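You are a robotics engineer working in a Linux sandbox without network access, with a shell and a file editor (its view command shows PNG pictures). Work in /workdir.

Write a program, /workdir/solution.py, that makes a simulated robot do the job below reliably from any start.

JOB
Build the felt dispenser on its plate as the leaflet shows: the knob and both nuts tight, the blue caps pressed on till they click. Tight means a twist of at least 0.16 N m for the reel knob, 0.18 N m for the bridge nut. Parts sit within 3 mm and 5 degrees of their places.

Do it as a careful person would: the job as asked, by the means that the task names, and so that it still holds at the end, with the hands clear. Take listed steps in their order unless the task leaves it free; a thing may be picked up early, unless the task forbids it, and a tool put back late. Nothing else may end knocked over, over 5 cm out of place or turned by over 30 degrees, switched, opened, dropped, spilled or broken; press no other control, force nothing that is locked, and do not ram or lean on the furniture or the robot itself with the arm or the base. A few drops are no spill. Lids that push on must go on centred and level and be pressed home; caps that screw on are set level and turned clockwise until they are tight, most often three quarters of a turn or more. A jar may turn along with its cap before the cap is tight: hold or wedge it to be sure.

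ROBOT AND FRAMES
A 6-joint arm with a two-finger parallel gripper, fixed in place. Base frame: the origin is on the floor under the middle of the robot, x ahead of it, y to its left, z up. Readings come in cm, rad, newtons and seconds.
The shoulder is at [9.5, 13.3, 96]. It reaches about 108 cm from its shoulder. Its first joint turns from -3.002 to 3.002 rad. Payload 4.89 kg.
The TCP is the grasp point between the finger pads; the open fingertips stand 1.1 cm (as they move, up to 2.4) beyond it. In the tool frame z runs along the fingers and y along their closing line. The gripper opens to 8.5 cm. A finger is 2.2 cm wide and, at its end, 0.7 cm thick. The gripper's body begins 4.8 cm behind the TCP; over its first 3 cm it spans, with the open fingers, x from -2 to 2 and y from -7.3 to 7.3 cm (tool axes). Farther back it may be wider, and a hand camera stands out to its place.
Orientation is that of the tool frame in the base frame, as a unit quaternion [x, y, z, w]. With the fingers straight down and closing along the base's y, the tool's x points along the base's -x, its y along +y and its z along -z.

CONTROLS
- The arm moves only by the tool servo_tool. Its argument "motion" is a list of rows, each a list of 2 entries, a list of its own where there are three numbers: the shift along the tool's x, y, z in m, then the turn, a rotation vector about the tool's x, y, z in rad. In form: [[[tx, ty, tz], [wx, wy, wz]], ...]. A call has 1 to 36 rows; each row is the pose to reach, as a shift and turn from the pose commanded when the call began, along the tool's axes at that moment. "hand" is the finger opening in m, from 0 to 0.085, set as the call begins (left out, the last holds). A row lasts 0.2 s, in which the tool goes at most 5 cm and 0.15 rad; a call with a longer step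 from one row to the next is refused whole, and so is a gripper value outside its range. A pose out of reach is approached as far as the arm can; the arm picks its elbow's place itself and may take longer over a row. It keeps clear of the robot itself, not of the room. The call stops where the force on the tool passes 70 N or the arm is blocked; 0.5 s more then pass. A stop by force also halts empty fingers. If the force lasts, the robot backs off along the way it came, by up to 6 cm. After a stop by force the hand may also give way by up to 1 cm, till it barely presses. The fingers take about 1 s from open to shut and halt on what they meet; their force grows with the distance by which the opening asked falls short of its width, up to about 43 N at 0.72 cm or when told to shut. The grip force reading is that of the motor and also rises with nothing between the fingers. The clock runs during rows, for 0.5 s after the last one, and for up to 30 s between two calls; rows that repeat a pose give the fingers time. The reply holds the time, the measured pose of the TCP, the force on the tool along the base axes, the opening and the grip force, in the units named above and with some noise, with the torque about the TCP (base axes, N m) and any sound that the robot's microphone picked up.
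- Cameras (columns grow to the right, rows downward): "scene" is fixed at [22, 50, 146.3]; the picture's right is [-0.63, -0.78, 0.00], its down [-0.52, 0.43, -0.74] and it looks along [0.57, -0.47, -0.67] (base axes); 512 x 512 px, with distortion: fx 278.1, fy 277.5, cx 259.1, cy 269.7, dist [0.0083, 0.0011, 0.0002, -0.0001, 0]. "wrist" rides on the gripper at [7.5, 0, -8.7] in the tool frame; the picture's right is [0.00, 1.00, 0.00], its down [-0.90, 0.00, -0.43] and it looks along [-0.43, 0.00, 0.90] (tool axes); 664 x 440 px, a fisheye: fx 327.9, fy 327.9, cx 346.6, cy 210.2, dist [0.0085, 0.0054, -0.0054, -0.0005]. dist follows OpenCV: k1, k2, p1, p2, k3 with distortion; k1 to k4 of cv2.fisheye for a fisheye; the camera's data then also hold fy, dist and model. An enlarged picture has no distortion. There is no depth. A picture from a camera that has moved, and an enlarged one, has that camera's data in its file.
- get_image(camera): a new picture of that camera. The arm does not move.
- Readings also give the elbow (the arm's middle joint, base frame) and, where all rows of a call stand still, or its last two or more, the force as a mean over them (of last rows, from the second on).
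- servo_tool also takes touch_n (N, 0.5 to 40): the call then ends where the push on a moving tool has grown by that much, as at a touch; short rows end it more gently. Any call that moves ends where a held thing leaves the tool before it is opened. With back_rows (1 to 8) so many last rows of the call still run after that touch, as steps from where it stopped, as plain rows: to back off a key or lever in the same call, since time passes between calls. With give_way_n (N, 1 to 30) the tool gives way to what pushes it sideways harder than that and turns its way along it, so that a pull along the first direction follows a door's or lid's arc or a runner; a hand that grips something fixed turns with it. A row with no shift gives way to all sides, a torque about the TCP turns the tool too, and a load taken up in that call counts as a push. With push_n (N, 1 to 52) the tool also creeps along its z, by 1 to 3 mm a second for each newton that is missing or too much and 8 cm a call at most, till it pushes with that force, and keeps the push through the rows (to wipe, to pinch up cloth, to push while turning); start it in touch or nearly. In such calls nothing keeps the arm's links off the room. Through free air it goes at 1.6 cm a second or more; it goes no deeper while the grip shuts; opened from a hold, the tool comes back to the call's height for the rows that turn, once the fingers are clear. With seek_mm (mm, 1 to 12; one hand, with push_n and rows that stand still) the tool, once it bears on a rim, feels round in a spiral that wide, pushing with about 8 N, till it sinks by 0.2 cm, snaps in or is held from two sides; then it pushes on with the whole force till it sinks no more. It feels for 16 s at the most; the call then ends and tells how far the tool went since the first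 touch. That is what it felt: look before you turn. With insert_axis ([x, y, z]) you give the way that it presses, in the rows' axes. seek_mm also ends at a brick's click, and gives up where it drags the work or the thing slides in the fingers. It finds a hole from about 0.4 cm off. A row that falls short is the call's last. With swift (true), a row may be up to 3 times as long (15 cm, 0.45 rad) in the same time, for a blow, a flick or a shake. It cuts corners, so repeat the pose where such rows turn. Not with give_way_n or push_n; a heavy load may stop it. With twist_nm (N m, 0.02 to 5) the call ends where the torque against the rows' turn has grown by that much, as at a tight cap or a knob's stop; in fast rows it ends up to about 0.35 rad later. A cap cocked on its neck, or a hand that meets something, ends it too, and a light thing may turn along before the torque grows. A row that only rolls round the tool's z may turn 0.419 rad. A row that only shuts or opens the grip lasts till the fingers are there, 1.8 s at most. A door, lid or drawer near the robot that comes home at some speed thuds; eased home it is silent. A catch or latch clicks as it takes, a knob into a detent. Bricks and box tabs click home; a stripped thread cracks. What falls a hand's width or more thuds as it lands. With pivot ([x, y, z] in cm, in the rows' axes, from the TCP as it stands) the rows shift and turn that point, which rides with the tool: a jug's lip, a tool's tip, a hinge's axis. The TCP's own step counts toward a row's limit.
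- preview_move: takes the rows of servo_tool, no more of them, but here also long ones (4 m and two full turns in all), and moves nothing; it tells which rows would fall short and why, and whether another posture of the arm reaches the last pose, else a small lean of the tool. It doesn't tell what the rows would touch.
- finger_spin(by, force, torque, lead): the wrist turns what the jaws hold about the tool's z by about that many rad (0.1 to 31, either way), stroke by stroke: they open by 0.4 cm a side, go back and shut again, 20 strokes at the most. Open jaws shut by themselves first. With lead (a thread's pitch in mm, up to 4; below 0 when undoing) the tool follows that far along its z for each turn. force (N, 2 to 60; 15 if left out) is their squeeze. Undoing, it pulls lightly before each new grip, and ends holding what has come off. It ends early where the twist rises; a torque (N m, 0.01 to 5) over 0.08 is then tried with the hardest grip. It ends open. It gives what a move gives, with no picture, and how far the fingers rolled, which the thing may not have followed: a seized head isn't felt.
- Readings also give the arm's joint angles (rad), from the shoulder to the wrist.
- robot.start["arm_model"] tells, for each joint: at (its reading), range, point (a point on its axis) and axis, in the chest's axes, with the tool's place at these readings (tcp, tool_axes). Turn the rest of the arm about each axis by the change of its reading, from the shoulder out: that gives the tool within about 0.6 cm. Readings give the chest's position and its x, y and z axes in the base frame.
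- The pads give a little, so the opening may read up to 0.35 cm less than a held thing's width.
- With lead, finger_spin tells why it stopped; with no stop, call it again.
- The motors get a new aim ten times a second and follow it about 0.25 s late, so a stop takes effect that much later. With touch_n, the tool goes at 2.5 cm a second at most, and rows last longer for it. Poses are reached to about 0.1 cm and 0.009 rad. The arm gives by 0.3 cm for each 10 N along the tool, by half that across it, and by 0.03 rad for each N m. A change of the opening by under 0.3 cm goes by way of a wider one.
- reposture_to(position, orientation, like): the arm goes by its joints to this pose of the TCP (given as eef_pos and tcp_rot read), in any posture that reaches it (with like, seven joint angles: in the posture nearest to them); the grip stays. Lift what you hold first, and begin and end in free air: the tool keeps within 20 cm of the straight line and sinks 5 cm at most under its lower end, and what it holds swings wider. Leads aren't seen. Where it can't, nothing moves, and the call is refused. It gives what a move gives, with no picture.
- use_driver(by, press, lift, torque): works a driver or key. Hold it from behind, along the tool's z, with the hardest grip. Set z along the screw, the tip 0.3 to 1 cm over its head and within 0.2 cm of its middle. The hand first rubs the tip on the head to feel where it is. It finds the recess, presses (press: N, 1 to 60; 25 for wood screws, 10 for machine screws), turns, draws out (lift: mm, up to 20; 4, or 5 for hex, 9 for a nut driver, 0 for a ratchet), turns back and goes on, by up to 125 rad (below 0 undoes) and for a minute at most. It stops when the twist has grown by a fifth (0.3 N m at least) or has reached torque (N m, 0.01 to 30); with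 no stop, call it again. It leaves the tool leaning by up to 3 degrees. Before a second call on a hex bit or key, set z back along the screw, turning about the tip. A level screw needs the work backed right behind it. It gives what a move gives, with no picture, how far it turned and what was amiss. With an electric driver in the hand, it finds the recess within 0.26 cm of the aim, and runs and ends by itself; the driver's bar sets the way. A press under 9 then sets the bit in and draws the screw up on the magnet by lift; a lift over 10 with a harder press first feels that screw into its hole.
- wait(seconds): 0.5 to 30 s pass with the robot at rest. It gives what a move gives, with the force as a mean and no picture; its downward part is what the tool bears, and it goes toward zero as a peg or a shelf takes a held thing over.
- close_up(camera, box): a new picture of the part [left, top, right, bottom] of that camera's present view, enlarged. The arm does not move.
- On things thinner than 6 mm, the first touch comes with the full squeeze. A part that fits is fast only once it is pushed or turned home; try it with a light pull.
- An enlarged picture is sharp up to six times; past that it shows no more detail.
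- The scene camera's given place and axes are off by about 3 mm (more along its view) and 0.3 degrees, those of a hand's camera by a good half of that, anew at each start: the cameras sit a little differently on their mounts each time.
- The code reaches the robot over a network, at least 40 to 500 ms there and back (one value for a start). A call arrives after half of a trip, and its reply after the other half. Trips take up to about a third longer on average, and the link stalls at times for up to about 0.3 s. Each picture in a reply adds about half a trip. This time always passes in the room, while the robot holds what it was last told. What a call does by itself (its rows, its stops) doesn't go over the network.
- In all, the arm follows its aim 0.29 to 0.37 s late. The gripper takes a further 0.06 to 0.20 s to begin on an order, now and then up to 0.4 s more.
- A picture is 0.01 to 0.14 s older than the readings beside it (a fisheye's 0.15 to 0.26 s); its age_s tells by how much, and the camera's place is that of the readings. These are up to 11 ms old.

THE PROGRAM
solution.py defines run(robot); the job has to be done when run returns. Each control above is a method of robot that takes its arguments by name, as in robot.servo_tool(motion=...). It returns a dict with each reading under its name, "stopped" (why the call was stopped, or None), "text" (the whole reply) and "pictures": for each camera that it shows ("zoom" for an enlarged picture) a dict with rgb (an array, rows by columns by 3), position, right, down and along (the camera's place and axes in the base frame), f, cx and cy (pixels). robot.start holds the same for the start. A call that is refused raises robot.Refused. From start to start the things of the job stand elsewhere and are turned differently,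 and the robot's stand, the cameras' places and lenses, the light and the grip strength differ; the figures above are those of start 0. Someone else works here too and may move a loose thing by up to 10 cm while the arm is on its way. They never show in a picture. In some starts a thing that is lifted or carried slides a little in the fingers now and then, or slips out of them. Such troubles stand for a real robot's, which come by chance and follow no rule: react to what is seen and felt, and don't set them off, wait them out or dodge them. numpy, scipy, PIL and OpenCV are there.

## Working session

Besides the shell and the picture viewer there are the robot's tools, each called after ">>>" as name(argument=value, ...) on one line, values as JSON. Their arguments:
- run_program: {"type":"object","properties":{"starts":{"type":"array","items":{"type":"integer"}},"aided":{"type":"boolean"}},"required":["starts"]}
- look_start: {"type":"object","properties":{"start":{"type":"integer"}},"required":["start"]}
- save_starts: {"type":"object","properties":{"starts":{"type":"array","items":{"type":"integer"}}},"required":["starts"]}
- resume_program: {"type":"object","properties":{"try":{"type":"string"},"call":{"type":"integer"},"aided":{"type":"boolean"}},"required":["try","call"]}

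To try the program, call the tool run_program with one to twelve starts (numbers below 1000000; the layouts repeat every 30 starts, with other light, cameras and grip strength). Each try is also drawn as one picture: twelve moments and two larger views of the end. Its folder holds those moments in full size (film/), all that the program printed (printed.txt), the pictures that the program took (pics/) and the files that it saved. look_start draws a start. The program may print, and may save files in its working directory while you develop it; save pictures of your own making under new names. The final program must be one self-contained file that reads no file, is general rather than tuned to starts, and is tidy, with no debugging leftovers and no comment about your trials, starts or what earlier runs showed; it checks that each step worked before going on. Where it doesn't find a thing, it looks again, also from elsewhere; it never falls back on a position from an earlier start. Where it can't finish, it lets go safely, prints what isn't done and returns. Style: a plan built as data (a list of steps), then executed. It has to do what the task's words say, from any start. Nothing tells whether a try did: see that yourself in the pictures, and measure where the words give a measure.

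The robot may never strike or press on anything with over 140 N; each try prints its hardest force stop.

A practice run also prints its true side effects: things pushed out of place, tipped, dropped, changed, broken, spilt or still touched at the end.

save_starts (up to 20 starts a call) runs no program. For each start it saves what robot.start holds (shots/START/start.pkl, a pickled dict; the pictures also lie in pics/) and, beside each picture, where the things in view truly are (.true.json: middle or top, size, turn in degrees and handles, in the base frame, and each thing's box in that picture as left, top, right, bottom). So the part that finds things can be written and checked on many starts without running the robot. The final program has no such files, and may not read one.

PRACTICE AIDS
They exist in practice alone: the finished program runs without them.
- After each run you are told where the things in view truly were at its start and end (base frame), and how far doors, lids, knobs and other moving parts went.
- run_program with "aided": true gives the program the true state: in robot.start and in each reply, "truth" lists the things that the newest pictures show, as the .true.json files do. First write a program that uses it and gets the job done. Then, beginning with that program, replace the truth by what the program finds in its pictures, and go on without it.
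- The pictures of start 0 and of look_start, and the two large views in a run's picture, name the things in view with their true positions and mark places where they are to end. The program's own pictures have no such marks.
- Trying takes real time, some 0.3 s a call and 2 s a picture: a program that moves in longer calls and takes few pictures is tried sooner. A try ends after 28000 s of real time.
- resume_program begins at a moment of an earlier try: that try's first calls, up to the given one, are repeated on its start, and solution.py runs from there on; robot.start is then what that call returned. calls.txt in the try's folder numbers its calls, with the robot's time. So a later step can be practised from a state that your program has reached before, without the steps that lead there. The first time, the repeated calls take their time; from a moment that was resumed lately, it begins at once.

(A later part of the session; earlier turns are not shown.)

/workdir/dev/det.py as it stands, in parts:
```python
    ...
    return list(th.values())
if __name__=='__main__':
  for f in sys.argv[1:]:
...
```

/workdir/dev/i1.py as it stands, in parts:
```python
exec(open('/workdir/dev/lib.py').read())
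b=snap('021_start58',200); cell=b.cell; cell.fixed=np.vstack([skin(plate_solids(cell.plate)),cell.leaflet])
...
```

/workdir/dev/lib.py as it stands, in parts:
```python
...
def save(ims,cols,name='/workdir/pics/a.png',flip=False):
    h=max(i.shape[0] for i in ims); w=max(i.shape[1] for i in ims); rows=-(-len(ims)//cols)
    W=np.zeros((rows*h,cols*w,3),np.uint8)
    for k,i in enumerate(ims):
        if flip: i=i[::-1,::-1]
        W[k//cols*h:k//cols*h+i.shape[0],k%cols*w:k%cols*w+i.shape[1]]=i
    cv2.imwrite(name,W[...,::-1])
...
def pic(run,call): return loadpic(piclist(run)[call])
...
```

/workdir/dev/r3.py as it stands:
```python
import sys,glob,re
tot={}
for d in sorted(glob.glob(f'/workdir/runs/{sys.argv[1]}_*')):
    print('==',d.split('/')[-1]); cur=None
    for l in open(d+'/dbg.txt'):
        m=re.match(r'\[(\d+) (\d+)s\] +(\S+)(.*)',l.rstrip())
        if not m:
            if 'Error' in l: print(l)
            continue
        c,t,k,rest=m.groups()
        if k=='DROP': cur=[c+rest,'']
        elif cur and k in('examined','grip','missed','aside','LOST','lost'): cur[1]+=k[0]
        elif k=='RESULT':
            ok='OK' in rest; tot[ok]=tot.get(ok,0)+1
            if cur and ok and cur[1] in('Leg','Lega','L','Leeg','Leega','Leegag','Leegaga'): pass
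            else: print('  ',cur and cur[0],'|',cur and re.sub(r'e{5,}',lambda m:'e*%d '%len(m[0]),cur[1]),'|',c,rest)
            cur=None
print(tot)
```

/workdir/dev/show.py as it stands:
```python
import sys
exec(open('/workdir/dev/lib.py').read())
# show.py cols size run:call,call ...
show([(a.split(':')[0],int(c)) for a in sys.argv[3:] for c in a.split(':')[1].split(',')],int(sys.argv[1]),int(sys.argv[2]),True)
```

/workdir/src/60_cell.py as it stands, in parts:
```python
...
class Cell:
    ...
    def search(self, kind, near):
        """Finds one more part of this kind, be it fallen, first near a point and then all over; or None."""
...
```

>>> run_program(starts=[2,4,9,12,17,19,27,6,10,21], aided=true)

```text
start 2: the program ran to its end; ended at 1109 s after 608 calls; force stops 0; side effects: none; picture: runs/022_start2/film.png
truly, at the start (base frame, cm): ratchet wheel middle [42.1, 33.5, 75.0], turned -93.0 degrees; pawl middle [63.6, 33.2, 75.4], turned 177.0 degrees; reel flange middle [54.1, 27.7, 75.3], turned -95.0 degrees; reel flange middle [57.8, 42.4, 75.3], turned 90.0 degrees; felt reel middle [75.3, 41.5, 75.1], turned -16.0 degrees; guide roller middle [40.8, 1.7, 75.5], turned -63.0 degrees; spacer middle [52.5, -30.3, 76.5], turned -103.0 degrees; guide roller middle [66.8, -30.6, 75.5], turned -135.0 degrees; spacer middle [51.4, -36.9, 76.5], turned 78.0 degrees; knurled roller middle [54.6, -18.4, 75.5], turned 80.0 degrees; pinch roller middle [70.8, -20.8, 75.5], turned -143.0 degrees; bridge bar middle [67.5, -8.2, 74.6], turned -39.0 degrees; reel knob middle [65.7, 25.8, 75.5], turned 109.0 degrees; axle cap middle [43.8, -35.1, 74.8], turned 122.0 degrees; bridge nut middle [48.6, -25.8, 75.0], turned -162.0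 degrees; axle cap middle [48.2, -18.4, 74.8], turned -27.0 degrees
truly, at the end (base frame, cm): ratchet wheel middle [54.0, 13.5, 78.0], turned -141.0 degrees; pawl middle [49.8, 9.7, 78.4], turned 72.0 degrees; reel flange middle [54.0, 13.5, 82.8], turned -126.0 degrees; reel flange middle [54.0, 13.5, 80.3], turned 51.0 degrees; felt reel middle [54.1, 13.5, 80.4], turned -46.0 degrees; guide roller middle [52.0, -6.8, 80.4], turned -63.0 degrees; spacer middle [47.8, -0.5, 79.5], turned -73.0 degrees; guide roller middle [59.0, 5.5, 80.4], turned -158.0 degrees; spacer middle [60.2, -0.5, 79.5], turned 122.0 degrees; knurled roller middle [55.6, -0.5, 80.4], turned -165.0 degrees; pinch roller middle [52.4, -0.5, 80.4], turned -123.0 degrees; bridge bar middle [54.0, -0.5, 82.6], turned 90.0 degrees; reel knob middle [70.8, 11.4, 75.5], turned 70.0 degrees; axle cap middle [55.1, -4.8, 77.8], turned 156.0 degrees; bridge nut middle [49.2, -25.9, 75.0], turned -74.0 degrees; axle cap middle [48.2, -18.4, 74.8], turned -27.0 degrees

start 4: the program ran to its end; ended at 1421 s after 727 calls; force stops 0; side effects: none; picture: runs/022_start4/film.png
truly, at the start (base frame, cm): ratchet wheel middle [76.0, 38.0, 75.0], turned 112.0 degrees; pawl middle [49.4, 34.3, 75.4], turned 60.0 degrees; reel flange middle [67.7, 26.1, 75.3], turned 2.0 degrees; reel flange middle [63.2, 42.0, 75.3], turned -94.0 degrees; felt reel middle [49.9, 24.6, 75.1], turned 140.0 degrees; guide roller middle [76.1, -7.9, 75.5], turned 110.0 degrees; spacer middle [63.9, -24.5, 76.5], turned -65.0 degrees; guide roller middle [53.7, -14.0, 75.5], turned 95.0 degrees; spacer middle [60.5, -15.5, 76.5], turned -161.0 degrees; knurled roller middle [66.5, -18.2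, 75.5], turned 44.0 degrees; pinch roller middle [48.2, -16.5, 75.5], turned -58.0 degrees; bridge bar middle [80.5, -15.7, 74.6], turned 90.0 degrees; reel knob middle [69.3, 2.8, 75.5], turned 152.0 degrees; axle cap middle [77.8, -33.2, 74.8], turned -49.0 degrees; bridge nut middle [63.0, -31.1, 75.0], turned -128.0 degrees; axle cap middle [68.3, -32.2, 74.8], turned -9.0 degrees
truly, at the end (base frame, cm): ratchet wheel middle [59.0, 13.5, 78.0], turned 87.0 degrees; pawl middle [54.9, 9.7, 78.4], turned 73.0 degrees; reel flange middle [59.0, 13.5, 80.3], turned -23.0 degrees; reel flange middle [59.0, 13.5, 82.8], turned -133.0 degrees; felt reel middle [59.0, 13.6, 80.4], turned 54.0 degrees; guide roller middle [57.0, -6.8, 80.4], turned 88.0 degrees; spacer middle [65.1, -0.5, 79.5], turned -59.0 degrees; guide roller middle [64.0, 5.5, 80.4], turned 105.0 degrees; spacer middle [52.8, -0.4, 79.5], turned 63.0 degrees; knurled roller middle [60.7, -0.5, 80.4], turned 59.0 degrees; pinch roller middle [57.4, -0.4, 80.4], turned -38.0 degrees; bridge bar middle [59.0, -0.5, 82.6], turned 90.0 degrees; reel knob middle [75.5, 11.3, 75.5], turned -111.0 degrees; axle cap middle [57.0, -6.8, 82.8], turned -32.0 degrees; bridge nut middle [63.0, -31.1, 75.0], turned -128.0 degrees; axle cap middle [64.0, 5.5, 82.8], turned 11.0 degrees

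start 9: the program ran to its end; ended at 2192 s after 1021 calls; force stops 0; side effects: none; picture: runs/022_start9/film.png
truly, at the start (base frame, cm): ratchet wheel middle [57.6, -30.8, 75.0], turned 51.0 degrees; pawl middle [83.0, -20.6, 75.4], turned 141.0 degrees; reel flange middle [68.2, -35.8, 75.3], turned -109.0 degrees; reel flange middle [89.2, -30.0, 75.3], turned 49.0 degrees; felt reel middle [93.1, -47.0, 75.1], turned 55.0 degrees; guide roller middle [29.0, -82.7, 75.5], turned 33.0 degrees; spacer middle [20.7, -71.8, 76.5], turned -151.0 degrees; guide roller middle [61.8, -63.5, 75.5], turned 140.0 degrees; spacer middle [31.5, -60.1, 76.5], turned -25.0 degrees; knurled roller middle [39.5, -45.5, 75.5], turned -131.0 degrees; pinch roller middle [38.1, -77.3, 75.5], turned 165.0 degrees; bridge bar middle [43.8, -83.0, 74.6], turned -44.0 degrees; reel knob middle [64.9, -55.6, 75.5], turned 99.0 degrees; axle cap middle [31.1, -72.9, 74.8], turned -43.0 degrees; bridge nut middle [27.6, -57.3, 75.0], turned 25.0 degrees; axle cap middle [36.4, -65.1, 74.8], turned -135.0 degrees
truly, at the end (base frame, cm): ratchet wheel middle [58.3, -46.3, 78.0], turned 23.0 degrees; pawl middle [52.7, -46.1, 78.4], turned 27.0 degrees; reel flange middle [58.3, -46.3, 82.9], turned -125.0 degrees; reel flange middle [58.3, -46.3, 80.3], turned 23.0 degrees; felt reel middle [58.3, -46.2, 80.4], turned 32.0 degrees; guide roller middle [56.2, -55.5, 80.4], turned -7.0 degrees; spacer middle [44.1, -51.9, 79.5], turned -127.0 degrees; guide roller middle [42.5, -59.3, 80.4], turned 177.0 degrees; spacer middle [52.8, -60.6, 79.5], turned -10.0 degrees; knurled roller middle [49.6, -57.4, 80.4], turned -123.0 degrees; pinch roller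 middle [47.3, -55.1, 80.4], turned -177.0 degrees; bridge bar middle [48.4, -56.2, 82.6], turned -135.0 degrees; reel knob middle [59.9, -48.8, 83.2], turned 76.0 degrees; axle cap middle [56.2, -55.5, 82.8], turned -23.0 degrees; bridge nut middle [24.2, -71.2, 75.0], turned 151.0 degrees; axle cap middle [33.6, -64.6, 74.8], turned -67.0 degrees

start 12: the program ran to its end; ended at 1735 s after 795 calls; force stops 0; side effects: none; picture: runs/022_start12/film.png
truly, at the start (base frame, cm): ratchet wheel middle [42.3, 32.2, 75.0], turned -128.0 degrees; pawl middle [52.3, 45.9, 75.4], turned 67.0 degrees; reel flange middle [43.5, 20.0, 75.3], turned 28.0 degrees; reel flange middle [66.3, 37.3, 75.3], turned 10.0 degrees; felt reel middle [61.4, 23.9, 75.1], turned -30.0 degrees; guide roller middle [49.4, -25.6, 75.5], turned -32.0 degrees; spacer middle [42.2, -6.8, 76.5], turned 142.0 degrees; guide roller middle [41.5, -21.5, 75.5], turned -42.0 degrees; spacer middle [46.7, -17.3, 76.5], turned -79.0 degrees; knurled roller middle [60.6, -31.1, 75.5], turned 119.0 degrees; pinch roller middle [58.2, -42.0, 75.5], turned 171.0 degrees; bridge bar middle [64.7, -20.4, 74.6], turned -85.0 degrees; reel knob middle [79.9, 27.4, 75.5], turned 176.0 degrees; axle cap middle [41.5, -32.1, 74.8], turned -30.0 degrees; bridge nut middle [67.6, 3.9, 75.0], turned -144.0 degrees; axle cap middle [42.4, -28.2, 74.8], turned -168.0 degrees
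truly, at the end (base frame, cm): pawl middle [49.8, 4.8, 78.4], turned 72.0 degrees; reel flange middle [54.0, 8.5, 80.3], turned 7.0 degrees; reel flange middle [54.0, 8.6, 82.8], turned -11.0 degrees; guide roller middle [52.0, -11.7, 80.4], turned 38.0 degrees; spacer middle [47.8, -5.4, 79.5], turned 156.0 degrees; guide roller middle [59.0, 0.5, 80.4], turned -107.0 degrees; spacer middle [60.2, -5.5, 79.5], turned -20.0 degrees; knurled roller middle [55.7, -5.4, 80.4], turned 144.0 degrees; pinch roller middle [52.3, -5.5, 80.4], turned -123.0 degrees; bridge bar middle [54.0, -5.5, 82.6], turned -90.0 degrees; reel knob middle [78.6, 23.2, 75.6], turned -130.0 degrees; axle cap middle [59.0, 0.5, 82.8], turned 18.0 degrees; bridge nut middle [62.0, 23.5, 75.0], turned -83.0 degrees; axle cap middle [54.7, 3.2, 77.9], turned 28.0 degrees; bridge nut middle [45.8, -46.4, 75.0], turned -144.0 degrees; leaflet middle [85.0, 0.3, 87.3], turned -86.0 degrees

start 17: the program ran to its end; ended at 1667 s after 780 calls; force stops 0; side effects: ff guide0 on the floor; picture: runs/022_start17/film.png
truly, at the start (base frame, cm): ratchet wheel middle [85.4, 39.6, 75.0], turned 171.0 degrees; pawl middle [62.4, 53.7, 75.4], turned 132.0 degrees; reel flange middle [67.1, 36.3, 75.3], turned -23.0 degrees; reel flange middle [53.9, 35.3, 75.3], turned 93.0 degrees; felt reel middle [77.6, 55.2, 75.1], turned 69.0 degrees; guide roller middle [49.2, 15.8, 75.5], turned -100.0 degrees; spacer middle [80.2, 19.3, 76.5], turned -54.0 degrees; guide roller middle [52.7, -32.5, 75.5], turned -153.0 degrees; spacer middle [75.6, 8.6, 76.5], turned 94.0 degrees; knurled roller middle [70.7, -26.9, 75.5], turned 32.0 degrees; pinch roller middle [58.3, -27.4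, 75.5], turned -159.0 degrees; bridge bar middle [58.4, -14.3, 74.6], turned -42.0 degrees; reel knob middle [57.0, 44.0, 75.5], turned -137.0 degrees; axle cap middle [82.1, -18.4, 74.8], turned -24.0 degrees; bridge nut middle [77.8, -29.8, 75.0], turned -153.0 degrees; axle cap middle [55.4, -38.4, 74.8], turned 152.0 degrees
truly, at the end (base frame, cm): pawl middle [59.9, 14.7, 78.4], turned 72.0 degrees; reel flange middle [64.0, 18.5, 82.8], turned -58.0 degrees; reel flange middle [64.0, 18.5, 80.3], turned 42.0 degrees; guide roller middle [40.5, 18.7, 1.5], turned -144.0 degrees; spacer middle [70.2, 4.6, 79.5], turned -81.0 degrees; guide roller middle [69.0, 10.5, 80.4], turned -118.0 degrees; spacer middle [57.8, 4.5, 79.5], turned -96.0 degrees; knurled roller middle [65.7, 4.6, 80.4], turned 54.0 degrees; pinch roller middle [62.3, 4.5, 80.4], turned 57.0 degrees; bridge bar middle [63.9, 4.5, 82.6], turned -90.0 degrees; reel knob middle [56.9, 46.1, 75.5], turned -141.0 degrees; axle cap middle [68.6, -14.3, 74.8], turned 67.0 degrees; bridge nut middle [76.7, -12.6, 75.0], turned -155.0 degrees; axle cap middle [69.0, 10.5, 82.8], turned -174.0 degrees; bridge nut middle [68.5, 2.8, 78.0], turned -56.0 degrees; leaflet middle [99.0, 6.3, 87.3], turned -95.0 degrees

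start 19: the program ran to its end; ended at 2347 s after 1062 calls; force stops 0; side effects: none; picture: runs/022_start19/film.png
truly, at the start (base frame, cm): ratchet wheel middle [68.1, 46.4, 75.0], turned -122.0 degrees; pawl middle [55.8, 37.7, 75.4], turned -47.0 degrees; reel flange middle [65.3, 27.2, 75.3], turned -132.0 degrees; reel flange middle [47.4, 27.0, 75.3], turned -153.0 degrees; felt reel middle [70.6, -2.0, 75.1], turned -9.0 degrees; guide roller middle [41.7, 4.1, 75.5], turned -138.0 degrees; spacer middle [39.8, -34.2, 76.5], turned 44.0 degrees; guide roller middle [63.9, -24.0, 75.5], turned 49.0 degrees; spacer middle [41.1, -16.2, 76.5], turned -28.0 degrees; knurled roller middle [39.4, 14.8, 75.5], turned 95.0 degrees; pinch roller middle [42.9, -3.1, 75.5], turned 42.0 degrees; bridge bar middle [67.0, -14.3, 74.6], turned 115.0 degrees; reel knob middle [55.0, 51.7, 75.5], turned -108.0 degrees; axle cap middle [51.7, -37.8, 74.8], turned -22.0 degrees; bridge nut middle [48.5, -43.0, 75.0], turned -80.0 degrees; axle cap middle [47.6, -18.8, 74.8], turned 47.0 degrees
truly, at the end (base frame, cm): ratchet wheel middle [57.3, 27.9, 75.0], turned 149.0 degrees; pawl middle [49.8, 9.7, 78.4], turned 73.0 degrees; reel flange middle [71.3, 28.9, 75.3], turned -136.0 degrees; reel flange middle [47.4, 27.0, 75.3], turned -153.0 degrees; felt reel middle [70.6, -2.0, 75.1], turned -9.0 degrees; guide roller middle [52.0, -6.8, 80.4], turned 135.0 degrees; spacer middle [60.2, -0.5, 79.5], turned 16.0 degrees; guide roller middle [59.0, 5.5, 80.4], turned 117.0 degrees; spacer middle [47.8, -0.4, 79.5], turned -3.0 degrees; knurled roller middle [55.7, -0.5, 80.4], turned 157.0 degrees; pinch roller middle [52.4, -0.5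, 80.4], turned -4.0 degrees; bridge bar middle [54.0, -0.5, 82.6], turned 90.0 degrees; reel knob middle [58.9, 38.6, 75.5], turned -26.0 degrees; bridge nut middle [46.7, -23.4, 75.3], turned -65.0 degrees; axle cap middle [52.8, -17.7, 74.8], turned -34.0 degrees; bridge nut middle [47.3, -31.9, 75.0], turned 0.0 degrees

start 27: the program ran to its end; ended at 1486 s after 734 calls; force stops 0; side effects: none; picture: runs/022_start27/film.png
truly, at the start (base frame, cm): ratchet wheel middle [49.9, 42.9, 75.0], turned -144.0 degrees; pawl middle [44.8, 31.1, 75.4], turned 75.0 degrees; reel flange middle [53.7, 31.1, 75.3], turned -84.0 degrees; reel flange middle [61.6, 43.5, 75.3], turned 109.0 degrees; felt reel middle [70.6, 12.5, 75.1], turned -57.0 degrees; guide roller middle [46.2, 14.8, 75.5], turned -156.0 degrees; spacer middle [72.9, 0.5, 76.5], turned 12.0 degrees; guide roller middle [60.1, -13.4, 75.5], turned 116.0 degrees; spacer middle [74.5, 5.0, 76.5], turned -11.0 degrees; knurled roller middle [73.3, -18.2, 75.5], turned 14.0 degrees; pinch roller middle [43.8, -7.2, 75.5], turned 162.0 degrees; bridge bar middle [53.5, -27.8, 74.6], turned 112.0 degrees; reel knob middle [80.8, 29.1, 75.5], turned -31.0 degrees; axle cap middle [43.1, -25.8, 74.8], turned 53.0 degrees; bridge nut middle [73.6, -10.7, 75.0], turned -175.0 degrees; axle cap middle [64.0, -18.3, 74.8], turned -144.0 degrees
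truly, at the end (base frame, cm): ratchet wheel middle [59.0, 18.5, 78.0], turned 175.0 degrees; pawl middle [54.8, 14.7, 78.4], turned 73.0 degrees; reel flange middle [59.0, 18.5, 80.3], turned -114.0 degrees; reel flange middle [59.0, 18.6, 82.8], turned 79.0 degrees; felt reel middle [58.9, 18.5, 80.4], turned -67.0 degrees; guide roller middle [64.0, 10.5, 80.4], turned -2.0 degrees; spacer middle [65.2, 4.6, 79.5], turned -4.0 degrees; guide roller middle [57.0, -1.7, 80.4], turned 153.0 degrees; spacer middle [52.8, 4.6, 79.5], turned -50.0 degrees; knurled roller middle [60.6, 4.5, 80.4], turned 79.0 degrees; pinch roller middle [57.3, 4.5, 80.4], turned 170.0 degrees; bridge bar middle [59.0, 4.6, 82.6], turned 90.0 degrees; reel knob middle [80.8, 29.1, 75.5], turned -31.0 degrees; axle cap middle [64.0, 10.5, 82.8], turned 80.0 degrees; bridge nut middle [71.5, -18.1, 75.0], turned -22.0 degrees; axle cap middle [57.0, -1.8, 82.8], turned -123.0 degrees

start 6: the program ran to its end; ended at 2435 s after 1143 calls; force stops 0; side effects: none; picture: runs/022_start6/film.png
truly, at the start (base frame, cm): ratchet wheel middle [85.8, 18.3, 75.0], turned 83.0 degrees; pawl middle [78.4, 21.6, 75.4], turned 123.0 degrees; reel flange middle [81.7, 36.0, 75.3], turned -56.0 degrees; reel flange middle [59.0, 37.2, 75.3], turned -59.0 degrees; felt reel middle [82.3, 0.7, 75.1], turned -65.0 degrees; guide roller middle [60.5, -49.2, 75.5], turned 26.0 degrees; spacer middle [54.8, -4.6, 76.5], turned -178.0 degrees; guide roller middle [74.9, -40.0, 75.5], turned -126.0 degrees; spacer middle [75.0, -26.1, 76.5], turned 77.0 degrees; knurled roller middle [87.8, -33.9, 75.5], turned 136.0 degrees; pinch roller middle [86.4, -23.3, 75.5],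 turned 62.0 degrees; bridge bar middle [68.6, -19.2, 74.6], turned -97.0 degrees; reel knob middle [85.1, 26.1, 75.5], turned -111.0 degrees; axle cap middle [57.3, -17.8, 74.8], turned 109.0 degrees; bridge nut middle [65.5, -33.5, 75.0], turned 10.0 degrees; axle cap middle [68.7, -41.4, 74.8], turned 16.0 degrees
truly, at the end (base frame, cm): ratchet wheel middle [69.0, 8.5, 78.0], turned 69.0 degrees; pawl middle [64.8, 4.8, 78.4], turned 73.0 degrees; reel flange middle [69.0, 8.5, 80.3], turned -84.0 degrees; reel flange middle [69.0, 8.5, 82.8], turned -101.0 degrees; felt reel middle [69.0, 8.5, 80.4], turned -65.0 degrees; guide roller middle [70.4, -4.9, 84.7], turned 73.0 degrees; spacer middle [75.2, -5.5, 79.5], turned -62.0 degrees; guide roller middle [74.0, 0.5, 80.4], turned -152.0 degrees; spacer middle [62.8, -5.5, 79.5], turned 162.0 degrees; knurled roller middle [70.7, -5.5, 80.4], turned 157.0 degrees; pinch roller middle [67.3, -5.5, 80.4], turned -117.0 degrees; bridge bar middle [68.9, -5.5, 82.6], turned -90.0 degrees; reel knob middle [75.7, 21.4, 75.5], turned -170.0 degrees; axle cap middle [74.0, 0.5, 82.8], turned 77.0 degrees; bridge nut middle [65.5, -33.5, 75.0], turned 10.0 degrees; axle cap middle [66.2, -19.6, 74.9], turned 12.0 degrees

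start 10: the program ran to its end; ended at 2253 s after 968 calls; force stops 0; side effects: none; picture: runs/022_start10/film.png
truly, at the start (base frame, cm): ratchet wheel middle [0.6, 80.9, 75.0], turned 23.0 degrees; pawl middle [15.0, 66.4, 75.4], turned -43.0 degrees; reel flange middle [29.5, 74.4, 75.3], turned -47.0 degrees; reel flange middle [15.8, 77.4, 75.3], turned 49.0 degrees; felt reel middle [33.6, 92.6, 75.1], turned -18.0 degrees; guide roller middle [70.0, 38.8, 75.5], turned -123.0 degrees; spacer middle [74.5, 33.7, 76.5], turned -101.0 degrees; guide roller middle [40.6, 35.5, 75.5], turned -90.0 degrees; spacer middle [61.0, 43.6, 76.5], turned -145.0 degrees; knurled roller middle [52.2, 59.9, 75.5], turned -109.0 degrees; pinch roller middle [55.5, 39.1, 75.5], turned -92.0 degrees; bridge bar middle [76.8, 47.0, 74.6], turned -82.0 degrees; reel knob middle [27.5, 86.7, 75.5], turned -59.0 degrees; axle cap middle [54.3, 32.4, 74.8], turned -28.0 degrees; bridge nut middle [55.3, 26.5, 75.0], turned -152.0 degrees; axle cap middle [67.3, 23.2, 74.8], turned -7.0 degrees
truly, at the end (base frame, cm): ratchet wheel middle [35.7, 61.8, 78.0], turned -32.0 degrees; pawl middle [77.1, 22.3, 75.4], turned -146.0 degrees; reel flange middle [35.7, 61.9, 82.8], turned -100.0 degrees; reel flange middle [35.7, 61.9, 80.3], turned 13.0 degrees; felt reel middle [35.7, 61.9, 80.4], turned -46.0 degrees; guide roller middle [44.9, 59.7, 80.4], turned 85.0 degrees; guide roller middle [48.6, 46.1, 80.4], turned -80.0 degrees; spacer middle [41.2, 47.6, 79.5], turned 53.0 degrees; knurled roller middle [46.8, 53.1, 80.4], turned -109.0 degrees; pinch roller middle [44.4, 50.8, 80.4], turned -47.0 degrees; bridge bar middle [45.6, 51.9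, 82.6], turned -45.0 degrees; reel knob middle [28.1, 74.1, 75.5], turned -108.0 degrees; axle cap middle [48.6, 46.1, 82.8], turned 100.0 degrees; bridge nut middle [55.3, 26.5, 75.0], turned -152.0 degrees; axle cap middle [44.9, 59.8, 82.8], turned 11.0 degrees; bridge nut middle [62.4, 40.8, 75.0], turned 134.0 degrees

start 21: the program ran to its end; ended at 1661 s after 821 calls; force stops 0; side effects: none; picture: runs/022_start21/film.png
truly, at the start (base frame, cm): ratchet wheel middle [60.4, 17.9, 75.0], turned 23.0 degrees; pawl middle [88.8, 27.6, 75.4], turned 86.0 degrees; reel flange middle [79.0, 20.3, 75.3], turned -74.0 degrees; reel flange middle [67.3, 42.4, 75.3], turned -73.0 degrees; felt reel middle [83.5, -1.2, 75.1], turned -16.0 degrees; guide roller middle [72.4, -28.6, 75.5], turned 95.0 degrees; spacer middle [56.1, 0.3, 76.5], turned -118.0 degrees; guide roller middle [57.8, -24.4, 75.5], turned -94.0 degrees; spacer middle [62.1, -37.3, 76.5], turned 142.0 degrees; knurled roller middle [66.9, -33.1, 75.5], turned -109.0 degrees; pinch roller middle [74.2, -36.8, 75.5], turned 52.0 degrees; bridge bar middle [93.5, -36.5, 74.6], turned -131.0 degrees; reel knob middle [86.0, 10.8, 75.5], turned -40.0 degrees; axle cap middle [78.4, -29.2, 74.8], turned -91.0 degrees; bridge nut middle [64.6, -27.4, 75.0], turned -147.0 degrees; axle cap middle [55.0, -46.5, 74.8], turned 157.0 degrees
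truly, at the end (base frame, cm): pawl middle [64.8, -0.3, 78.4], turned 72.0 degrees; reel flange middle [69.0, 3.6, 80.3], turned -86.0 degrees; reel flange middle [69.0, 3.6, 82.8], turned -98.0 degrees; felt reel middle [69.0, 3.5, 80.4], turned -16.0 degrees; guide roller middle [67.0, -16.8, 80.4], turned 150.0 degrees; spacer middle [62.8, -10.5, 79.5], turned 179.0 degrees; guide roller middle [74.0, -4.5, 80.4], turned -114.0 degrees; spacer middle [75.2, -10.4, 79.5], turned -120.0 degrees; knurled roller middle [70.6, -10.5, 80.4], turned -87.0 degrees; pinch roller middle [67.3, -10.5, 80.4], turned -68.0 degrees; bridge bar middle [68.9, -10.5, 82.6], turned 90.0 degrees; reel knob middle [84.4, 14.4, 75.5], turned 69.0 degrees; axle cap middle [78.4, -29.2, 74.8], turned -91.0 degrees; bridge nut middle [63.9, -30.3, 75.0], turned -49.0 degrees; axle cap middle [69.5, -14.3, 77.8], turned 176.0 degrees; bridge nut middle [56.2, -9.9, 75.0], turned -164.0 degrees
```

```bash
cd /workdir && python3 dev/r3.py 022 | cut -c1-220
```

```text
== 022_start10
   81 pawl [-11.1 -16.2  -2.2] tilt 90 | Leegaega | 118  pawl the arm's way is blocked
   215 reel knob [-27.3  11.8  -1.4] tilt 62 | Leegaegaga | 263  reel knob OK (not installed)
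   350 spacer [35.3  7.2 -0.4] tilt 0 | Le*12 g | 435  OK
   448 spacer [20.   4.8 -2. ] tilt 90 | LeegaLeegag | 510  OK
   563 bridge nut [16.2  4.9 -1.6] tilt 90 | LeegaegLeeegaegaga | 650  bridge nut OK (not installed)
   663 bridge nut [31.3  4.5 -1.9] tilt 180 | LeegaegaLeegaegaga | 748  bridge nut OK (not installed)
   760 guide roller [22.  24.  -1.4] tilt 90 | Leegaegag | 813  OK
   879 axle cap [20.  -5.4 -2. ] tilt 90 | LeegagaLeegaegag | 968  OK
== 022_start12
   123 reel knob [-23.2  24.7  -1.4] tilt 90 | Le*12 le*31  | 369  reel knob no reel knob was found
   500 bridge nut [-5.1 13.9 -1.7] tilt 90 | Leegaegaga | 551  bridge nut OK (not installed)
   565 bridge nut [-18.7   7.   -1.7] tilt 90 | Leegagga | 605  bridge nut OK (not installed)
   619 guide roller [20.7 -8.2 -1.5] tilt 90 | Leeegag | 680  OK
   None | None | 794  axle cap the axle cap could not be picked up
== 022_start17
   352 spacer [ 0.5 13.4 -2. ] tilt 90 | Leegaegag | 405  OK
   457 bridge nut unlisted | Le*24 gga | 606  bridge nut OK (not installed)
   619 bridge nut [25.5  7.3 -1.6] tilt 90 | Leegaegaga | 668  bridge nut OK (not installed)
   693 guide roller [ -8.8 -23.4 -75.4] tilt 180 |  | 693  guide roller floor
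== 022_start19
   43 ratchet wheel [-22.9   3.2  -2. ] tilt 180 | Legmgmgmgmgmgmgmgmgmgmgmgm | 138  ratchet wheel the ratchet wheel could not be picked up
   263 reel knob [-39.9   2.3  -1.3] tilt 90 | Le*12 gaga | 357  reel knob OK (not installed)
   370 pinch roller [ 9.7 -4.3  1.5] tilt 90 | LeegLeegaegag | 446  OK
   504 spacer [18.1  6.7 -2.1] tilt 90 | Leegaegag | 558  OK
   671 bridge nut [28.4 -7.2 -1.7] tilt 57 | Leeeega | 723  bridge nut OK (not installed)
   792 axle cap [  6.4 -14.8  -2.1] tilt 90 | Leegmegaegaegmg | 892  OK
   None | None | 1061  axle cap the axle cap could not be picked up
== 022_start2
   94 pawl [-21.1   5.6  -1.4] tilt 4 | Legag | 136  OK
   197 reel knob [-10.4  20.6  -1.6] tilt 66 | Leegaegaga | 247  reel knob OK (not installed)
   434 bridge nut [29.6 -4.2 -1.7] tilt 90 | Leeeegaga | 478  bridge nut OK (not installed)
   586 axle cap [9.7 1.1 0.8] tilt 0 | Leeg | 602  axle cap the axle cap could not be picked up
   None | None | 607  axle cap the axle cap could not be picked up
== 022_start21
   185 reel knob [-4.7 20.5 -1.4] tilt 90 | Le*14 gaegaga | 300  reel knob OK (not installed)
   395 spacer [18.9  1.8 -2.1] tilt 90 | Leegaegag | 451  OK
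   465 spacer [  2.8 -10.4  -2.1] tilt 90 | Leegaegag | 518  OK
   544 bridge bar unlisted | Legag | 582  OK
   595 bridge nut [9.8 3.1 1.3] tilt 90 | Le*14 gaegaga | 708  bridge nut OK (not installed)
   799 axle cap [9.5 0.5 0.8] tilt 0 | Leeg | 815  axle cap the axle cap could not be picked up
   None | None | 820  axle cap the axle cap could not be picked up
== 022_start27
   216 knurled roller [28.4 17.6 -1.5] tilt 90 | Leegag | 321  knurled roller the knurled roller could not be put in its place
   335 spacer [12.  11.9 -2.1] tilt 90 | Leegaegag | 386  OK
   400 spacer [ 7.7 15.8 -2.1] tilt 90 | LeegaLeegaegag | 477  OK
   505 bridge nut [21.5 12.2 -1.7] tilt 57 | Le*5 gegegegaga | 595  bridge nut OK (not installed)
== 022_start4
   165 reel knob [-8.  22.6 -1.6] tilt 180 | Leegaegaga | 214  reel knob OK (not installed)
   253 spacer [18.7  5.4 -2.1] tilt 90 | Leegaegag | 305  OK
   415 bridge nut unlisted | Le*14 gaga | 515  bridge nut OK (not installed)
   527 guide roller [ 5.  24.  -0.9] tilt 60 | Leegg | 558  OK
== 022_start6
   44 ratchet wheel [-13.2   8.2   1.1] tilt 0 | Le*7 gLeeg | 131  OK
   326 pinch roller [14.2  7.5  1.6] tilt 0 | Le*14 gLeeg | 437  OK
   633 bridge nut [28.1  8.9 -1.6] tilt 57 | Leeegaegaga | 684  bridge nut OK (not installed)
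   699 bridge nut [12.5 -0.1  1.4] tilt 90 | Le*5 gaegaga | 778  bridge nut OK (not installed)
   791 guide roller [5.7 3.2 7.8] tilt 0 | Le*16 g | 933  OK
   None | None | 1055  guide roller no guide roller was found
   1125 axle cap [19.6 -2.7 -2. ] tilt 90 | Leeg | 1142  axle cap the axle cap could not be picked up
== 022_start9
   217 reel knob [-7.8  2.9  6.2] tilt 2 | Le*29 le*13 g | 459  reel knob the reel knob could not be picked up
   473 pinch roller [28.3  4.9 -1.5] tilt 90 | Leegaegag | 528  OK
   541 knurled roller [  9.9 -14.6  -1.5] tilt 90 | Leegag | 663  knurled roller the knurled roller could not be put in its place
   788 bridge nut [ 16.6 -12.9  -1.7] tilt 90 | Leegaegaga | 841  bridge nut OK (not installed)
   854 guide roller [29.5 15.8 -1.5] tilt 0 | Legag | 894  OK
   959 axle cap [16.  -1.7 -2.2] tilt 180 | Legagagag | 1014  axle cap the axle cap could not be held straight
{True: 102, False: 16}
```

```bash
cd /workdir && cat > dev/seg.sh <<'EOF'
#!/bin/bash
# seg.sh run from to [width]
awk -v a=$2 -v b=$3 '{n=substr($1,2)+0; if(n>=a&&n<=b)print}' /workdir/runs/$1/dbg.txt | sed 's/; the commanded pose is now the measured one//; s/  */ /g' | cut -c1-${4:-150}
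EOF
chmod +x dev/seg.sh; dev/seg.sh 022_start10 81 118; echo; dev/seg.sh 022_start27 216 275; echo;  dev/seg.sh 022_start9 959 1014
```

```text
[81 170s] DROP pawl [-11.1 -16.2 -2.2] tilt 90
[81 170s] LOST at [-10.8 -6.1 9.3] 0.01 
[83 172s] check [0.02 0. 0.42] 10.7 0.13
[85 176s] check [-0.09 0. 0.36] 12.4 0.13
[87 182s] check [0.09 0.05 0.35] 1.6 0.14
[93 196s] examined pawl [ -9.1 -17.4 -2.1] 0.66 -> [ -9.1 -17.1 -2. ] tilt 1.58 0.91
[97 208s] examined pawl [ -9.1 -17.1 -2. ] 2.0 -> [ -9.2 -17.1 -2.1] tilt 1.58 0.9
[97 208s] grip pawl [ -9.2 -17.1] 0.12 [1.8 0.28 0. 0. 0. 1.2 0. ] TILT 1.6
[99 214s] near [-0.01 -0.03] 0.73
[101 220s] closed 1.77 36.9 [ 0.9 -0.01 1.69] [ 0.2 -0.6 0.2]
[102 221s] aside [49.2 2.4 -2.1] 0.01 tilt 1.57
[104 230s] laid [0. 0.09 0.02]
[111 244s] examined pawl [49.2 2.4 -2.1] 2.0 -> [49.2 2.5 -1.9] tilt 1.56 0.87
[111 244s] grip pawl [49.2 2.5] 0.54 [1.8 4.63 0.6 0. 0. 1.2 1. ] TILT 1.6
[113 254s] near [-0.04 0.24] 0.82
[115 259s] closed 1.8 36.7 [-0.46 0.02 2.54] [ 0.8 -0.9 0.2]
[116 261s] aside [49.2 2.4 -1.6] -0.96 tilt 0.00
[117 266s] ~ {} stopped in row 21: the arm was blocked | the forearm leant on something, up to 19 N | stops so far: 1
[118 269s] ~ {} stopped in row 13: the arm was blocked | the forearm leant on something, up to 27 N | stops so far: 2
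[118 269s] RESULT pawl the arm's way is blocked

[216 396s] DROP knurled roller [28.4 17.6 -1.5] tilt 90
[216 396s] LOST at [22. 10. 9.] 0.01 
[218 399s] check [0.01 0.1 0.24] 0.0 0.23
[220 403s] check [0.01 0.1 0.24] 0.0 0.23
[222 409s] check [-0.05 0.01 0.4 ] 0.0 0.24
[228 421s] examined knurled roller [28.6 17.3 -1.5] 0.69 -> [28.5 17.5 -1.5] tilt 1.57 0.96
[232 432s] examined knurled roller [28.5 17.5 -1.5] 2.0 -> [28.5 17.5 -1.5] tilt 1.57 0.96
[232 432s] grip knurled roller [28.5 17.5] 0.6 [3. 6.12 0.6 0. 0. 1.2 1. ] TILT 1.6
[234 438s] near [0.13 0. ] 0.52
[237 445s] closed 2.92 30.0 [-0.46 -0.11 1.86] [-0.1 0.1 -0.1]
[238 447s] aside [30.2 12.6 -1.5] -0.97 tilt 0.01
[240 454s] laid [-0.03 0.06 -0.18]
[244 462s] grip knurled roller [30. 12.5] 0.6 [3. 6.02 0. 0. 0. 1.2 0. ] 
[246 465s] near [ 0.01 -0.03] 0.53
[249 472s] closed 2.93 30.1 [-0.03 -0.02 1.81] [-0.2 1.1 0.1]
[251 477s] held [-0.21 -0.01 0.15] [ 0.1 -0.9 0. ] 0.6 2.93
[253 480s] hover -0.04 [0.04 0.03 0.05]
[254 483s] down [0.12 0.02 0.01] [ 3.7 -1.4 -0.2] False
[254 483s] done True
[257 486s] check [-0.03 -0.23 0.4 ] -0.0 0.51
[259 488s] check [-0.01 -0.14 0.67] -0.0 0.67
[261 492s] check [-0.14 -0.07 0.7 ] -0.0 0.69
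[263 498s] check [ 0.08 -0.05 0.7 ] -0.0 0.7
[266 506s] closed 2.92 29.3 [ 0.02 -0.09 1.86] [-0.4 -0.3 0.1]
[267 508s] down [0.04 0.02 0.69] [-1. 0.2 0.9] True
[268 508s] held [ 0.03 -0.01 0.48] [-0.1 -1.2 0. ] 0.55 2.92
[269 518s] seek [-0.06 -0.07 0.7 ] [0.7 1.2 1.2] stopped in row 10: it sank and bears again, or is held from two sides | the tool went since the first
[270 519s] down [-0.05 -0.05 0.7 ] [-0.3 -0.1 1.2] True
[271 519s] held [ 0.04 -0.02 0.47] [ 0.3 -0.7 0. ] 0.59 2.94
[272 526s] seek [-0.07 -0.03 0.2 ] [ 0.5 0.2 -0.2] stopped in row 10: it sank and bears again, or is held from two sides | the tool went since the fir
[272 526s] done True
[275 529s] check [ 0.03 -0.21 0.46] -0.0 0.55

[959 2066s] DROP axle cap [16. -1.7 -2.2] tilt 180
[959 2066s] LOST at [11.4 -1.9 13. ] 0.02 
[961 2069s] check [0.06 0.14 1.12] 0.0 0.21
[963 2072s] check [0.06 0.14 1.12] 0.0 0.21
[965 2078s] check [0.06 0.14 1.12] 0.0 0.21
[971 2089s] examined axle cap [16. -1.9 -2.2] 0.93 -> [16. -1.9 -2.2] tilt 0.00 0.64
[973 2093s] grip axle cap [15.9 -1.7] 0.25 [1.8 3.93 0. 0. 0. 1.2 0. ] 
[976 2102s] closed 1.81 22.9 [0.04 0.03 2.01] [ 0.5 0.5 -0.5]
[978 2107s] held [ 0.08 0.02 -0.27] [-3.5 -3.9 0. ] 0.65 1.81
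[978 2107s] aside [21.4 -4.3 -2.1] -0.06 tilt 0.06
[980 2113s] laid [ 0.03 -0. 0.32]
[984 2119s] grip axle cap [21.3 -4.1] 0.6 [1.8 5.24 0. 0. 0. 1.2 0. ] 
[986 2122s] near [-0.04 0.07] 0.58
[989 2128s] closed 1.81 22.5 [-0.04 -0.03 2. ] [0.1 1. 0.1]
[991 2132s] held [ 0.11 0.02 -0.35] [-2.8 -4.8 0. ] 0.64 1.81
[991 2132s] aside [21.4 -4.3 -2.1] -0.08 tilt 0.05
[993 2138s] laid [ 0.11 -0.14 0.38]
[997 2144s] grip axle cap [21.4 -3.9] 0.6 [1.8 5.24 0. 0. 0. 1.2 0. ] 
[999 2147s] near [-0.14 0.09] 0.59
[1002 2153s] closed 1.81 23.0 [0.03 0.05 1.98] [-1.4 0.4 -0.5]
[1004 2157s] held [ 0.1 0.02 -0.24] [-3.1 -2.7 -0. ] 0.64 1.81
[1004 2157s] aside [21.4 -4.3 -2.1] -0.05 tilt 0.06
[1006 2163s] laid [-0.04 0. 0.25]
[1010 2169s] grip axle cap [21.3 -4.2] 0.6 [1.8 5.24 0. 0. 0. 1.2 0. ] 
[1012 2172s] near [-0.09 0.06] 0.58
[1014 2177s] closed 1.8 23.4 [ 0.04 -0. 1.9 ] [-0.3 0.7 0. ]
[1014 2177s] RESULT axle cap the axle cap could not be held straight
```

```bash
cd /workdir && python3 dev/show.py 4 330 022_start27:230,234,246,251,259 022_start9:969,971,986 022_start9:547,549,551,553 2>&1 | tail -1; dev/seg.sh 022_start9 541 590 | grep -v "check\|closed"
```

```text
[541 1218s] DROP knurled roller [ 9.9 -14.6 -1.5] tilt 90
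[541 1218s] LOST at [ 4.8 0.6 13.9] 0.0 
[553 1241s] examined knurled roller [ 9.8 -14.7 -1.5] 0.79 -> [ 9.8 -14.7 -1.5] tilt 1.57 0.92
[557 1252s] examined knurled roller [ 9.8 -14.7 -1.5] 2.0 -> [ 9.8 -14.7 -1.5] tilt 1.57 0.92
[557 1252s] grip knurled roller [ 9.8 -14.7] 0.59 [3. 5.68 0.6 0. 0. 1.2 1. ] TILT 1.6
[559 1257s] near [ 0.1 -0.1] 0.53
[563 1265s] aside [-22.6 -5.6 -1.5] -0.97 tilt 0.01
[565 1273s] laid [-0.02 -0.1 -0.19]
[569 1280s] grip knurled roller [-22.5 -5.6] 0.6 [3. 5.85 0. 0. 0. 1.2 0. ] 
[571 1283s] near [-0.04 0. ] 0.54
[576 1295s] held [-0.22 -0. 0.16] [-0.1 -1. 0. ] 0.57 2.96
[578 1298s] hover 0.02 [ 0.02 -0.02 -0.03]
[579 1301s] down [ 0.06 -0.01 0.02] [ 0.9 -5.3 1. ] False
[579 1301s] done True
[589 1317s] down [-0.07 0.08 0.7 ] [ 0.1 -0.1 0.7] True
[590 1317s] held [-0.06 -0. 0.49] [ 0.1 -1.6 -0. ] 0.58 2.94
```

```bash
cd /workdir && python3 dev/show.py 4 330 022_start27:230,234,246,251,259,263 022_start9:571,576 022_start9:969,971,986 022_start4:217
```

```text
Traceback (most recent call last):
  File "/workdir/dev/show.py", line 4, in <module>
    show([(a.split(':')[0],int(c)) for a in sys.argv[3:] for c in a.split(':')[1].split(',')],int(sys.argv[1]),int(sys.argv[2]),True)
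    ~~~~^^^^^^^^^^^^^^^^^^^^^^^^^^^^^^^^^^^^^^^^^^^^^^^^^^^^^^^^^^^^^^^^^^^^^^^^^^^^^^^^^^^^^^^^^^^^^^^^^^^^^^^^^^^^^^^^^^^^^^^^^^^^^
  File "<string>", line 42, in show
  File "<string>", line 27, in pic
KeyError: 217
```

View /workdir/pics/a.png

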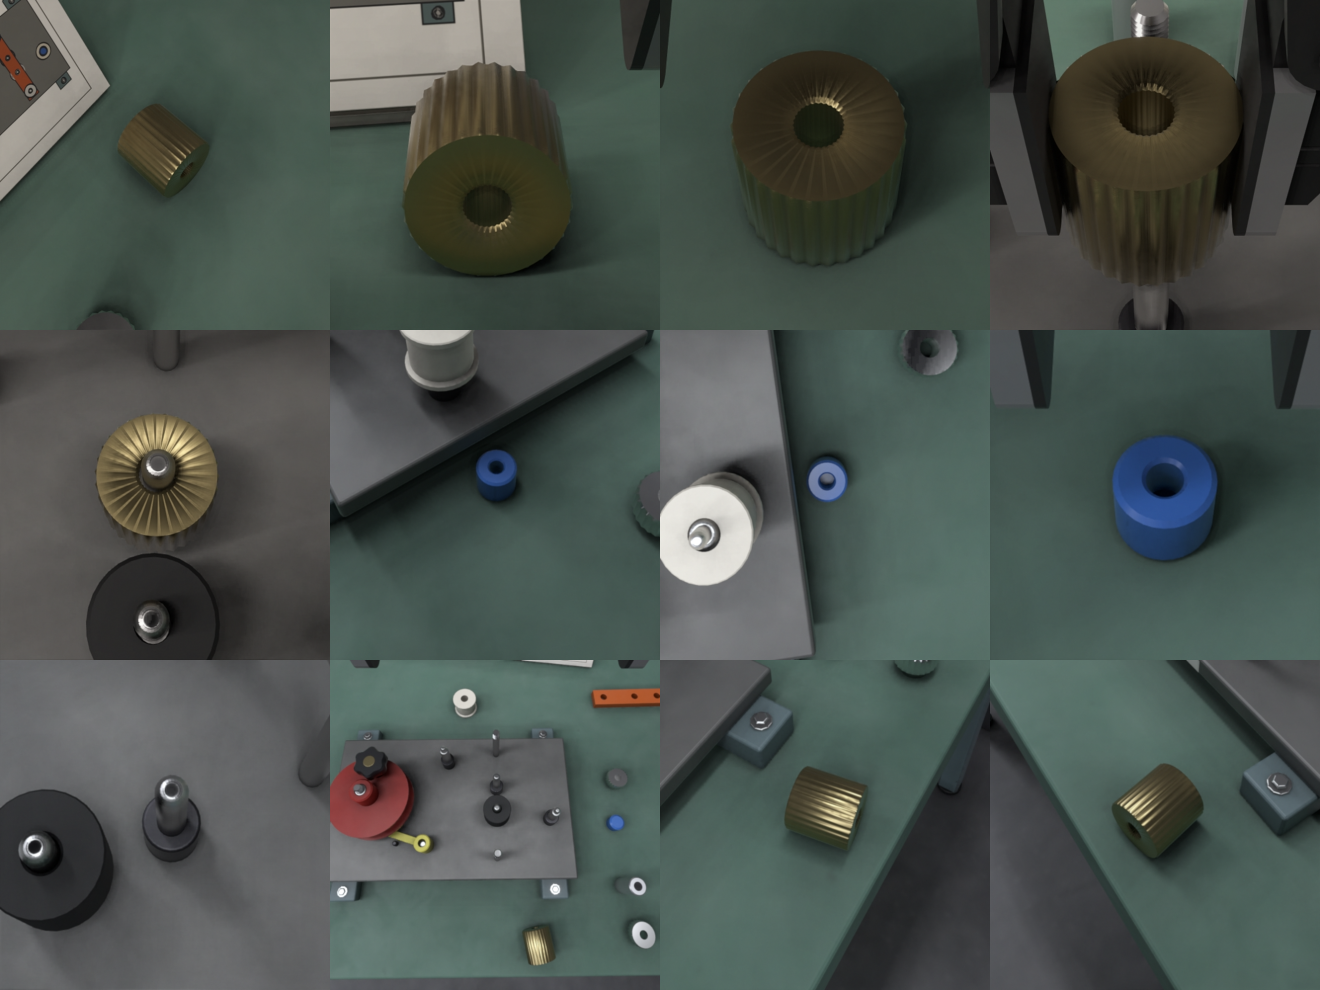

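```bash
cd /workdir && cat > dev/j1.py <<'EOF'
exec(open('/workdir/dev/lib.py').read())
import re,sys
def nears(batches):
    """(run, call, kind, rough middle in plate frame xy, tilt, after a drop)"""
    out=[]
    for bt in batches:
        for d in sorted(glob.glob(f'/workdir/runs/{bt}_*')):
            cur=None; turned=False
            for l in open(d+'/dbg.txt'):
                m=re.match(r'\[(\d+) \d+s\] +(\S+)(.*)',l.rstrip())
                if not m: continue
                c,k,rest=m.groups()
                if k=='---': turned=False
                if k=='grip':
                    name=rest.split('[')[0].strip(); xy=[float(x) for x in rest.split('[')[1].split(']')[0].split()]
                    t=re.search(r'TILT ([\d.]+)',rest); cur=(name,xy,float(t[1]) if t else 0.0)
                    turned|=cur[2]>1
                if k=='near' and cur and float(rest.split()[-1])>.3: out.append((d.split('/')[-1],int(c),*cur,turned))
    return out
if __name__=='__main__':
    N=[n for n in nears(['020','022']) if n[5] and n[4]==0 and n[2].split()[-1] in('roller','spacer','reel')]
    N.sort(key=lambda n:n[2]); ims=[]
    for i,n in enumerate(N):
        im=cv2.resize(pic(n[0],n[1])['rgb'],(220,220),interpolation=cv2.INTER_AREA)[::-1,::-1].copy()
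        cv2.putText(im,f'{i} {n[0][2:3]}:{n[0][9:]}:{n[1]}',(3,14),0,.45,(255,255,0)); ims.append(im)
    print(len(N)); save(ims[:42],7)
EOF
python3 dev/j1.py
```

```text
34
```

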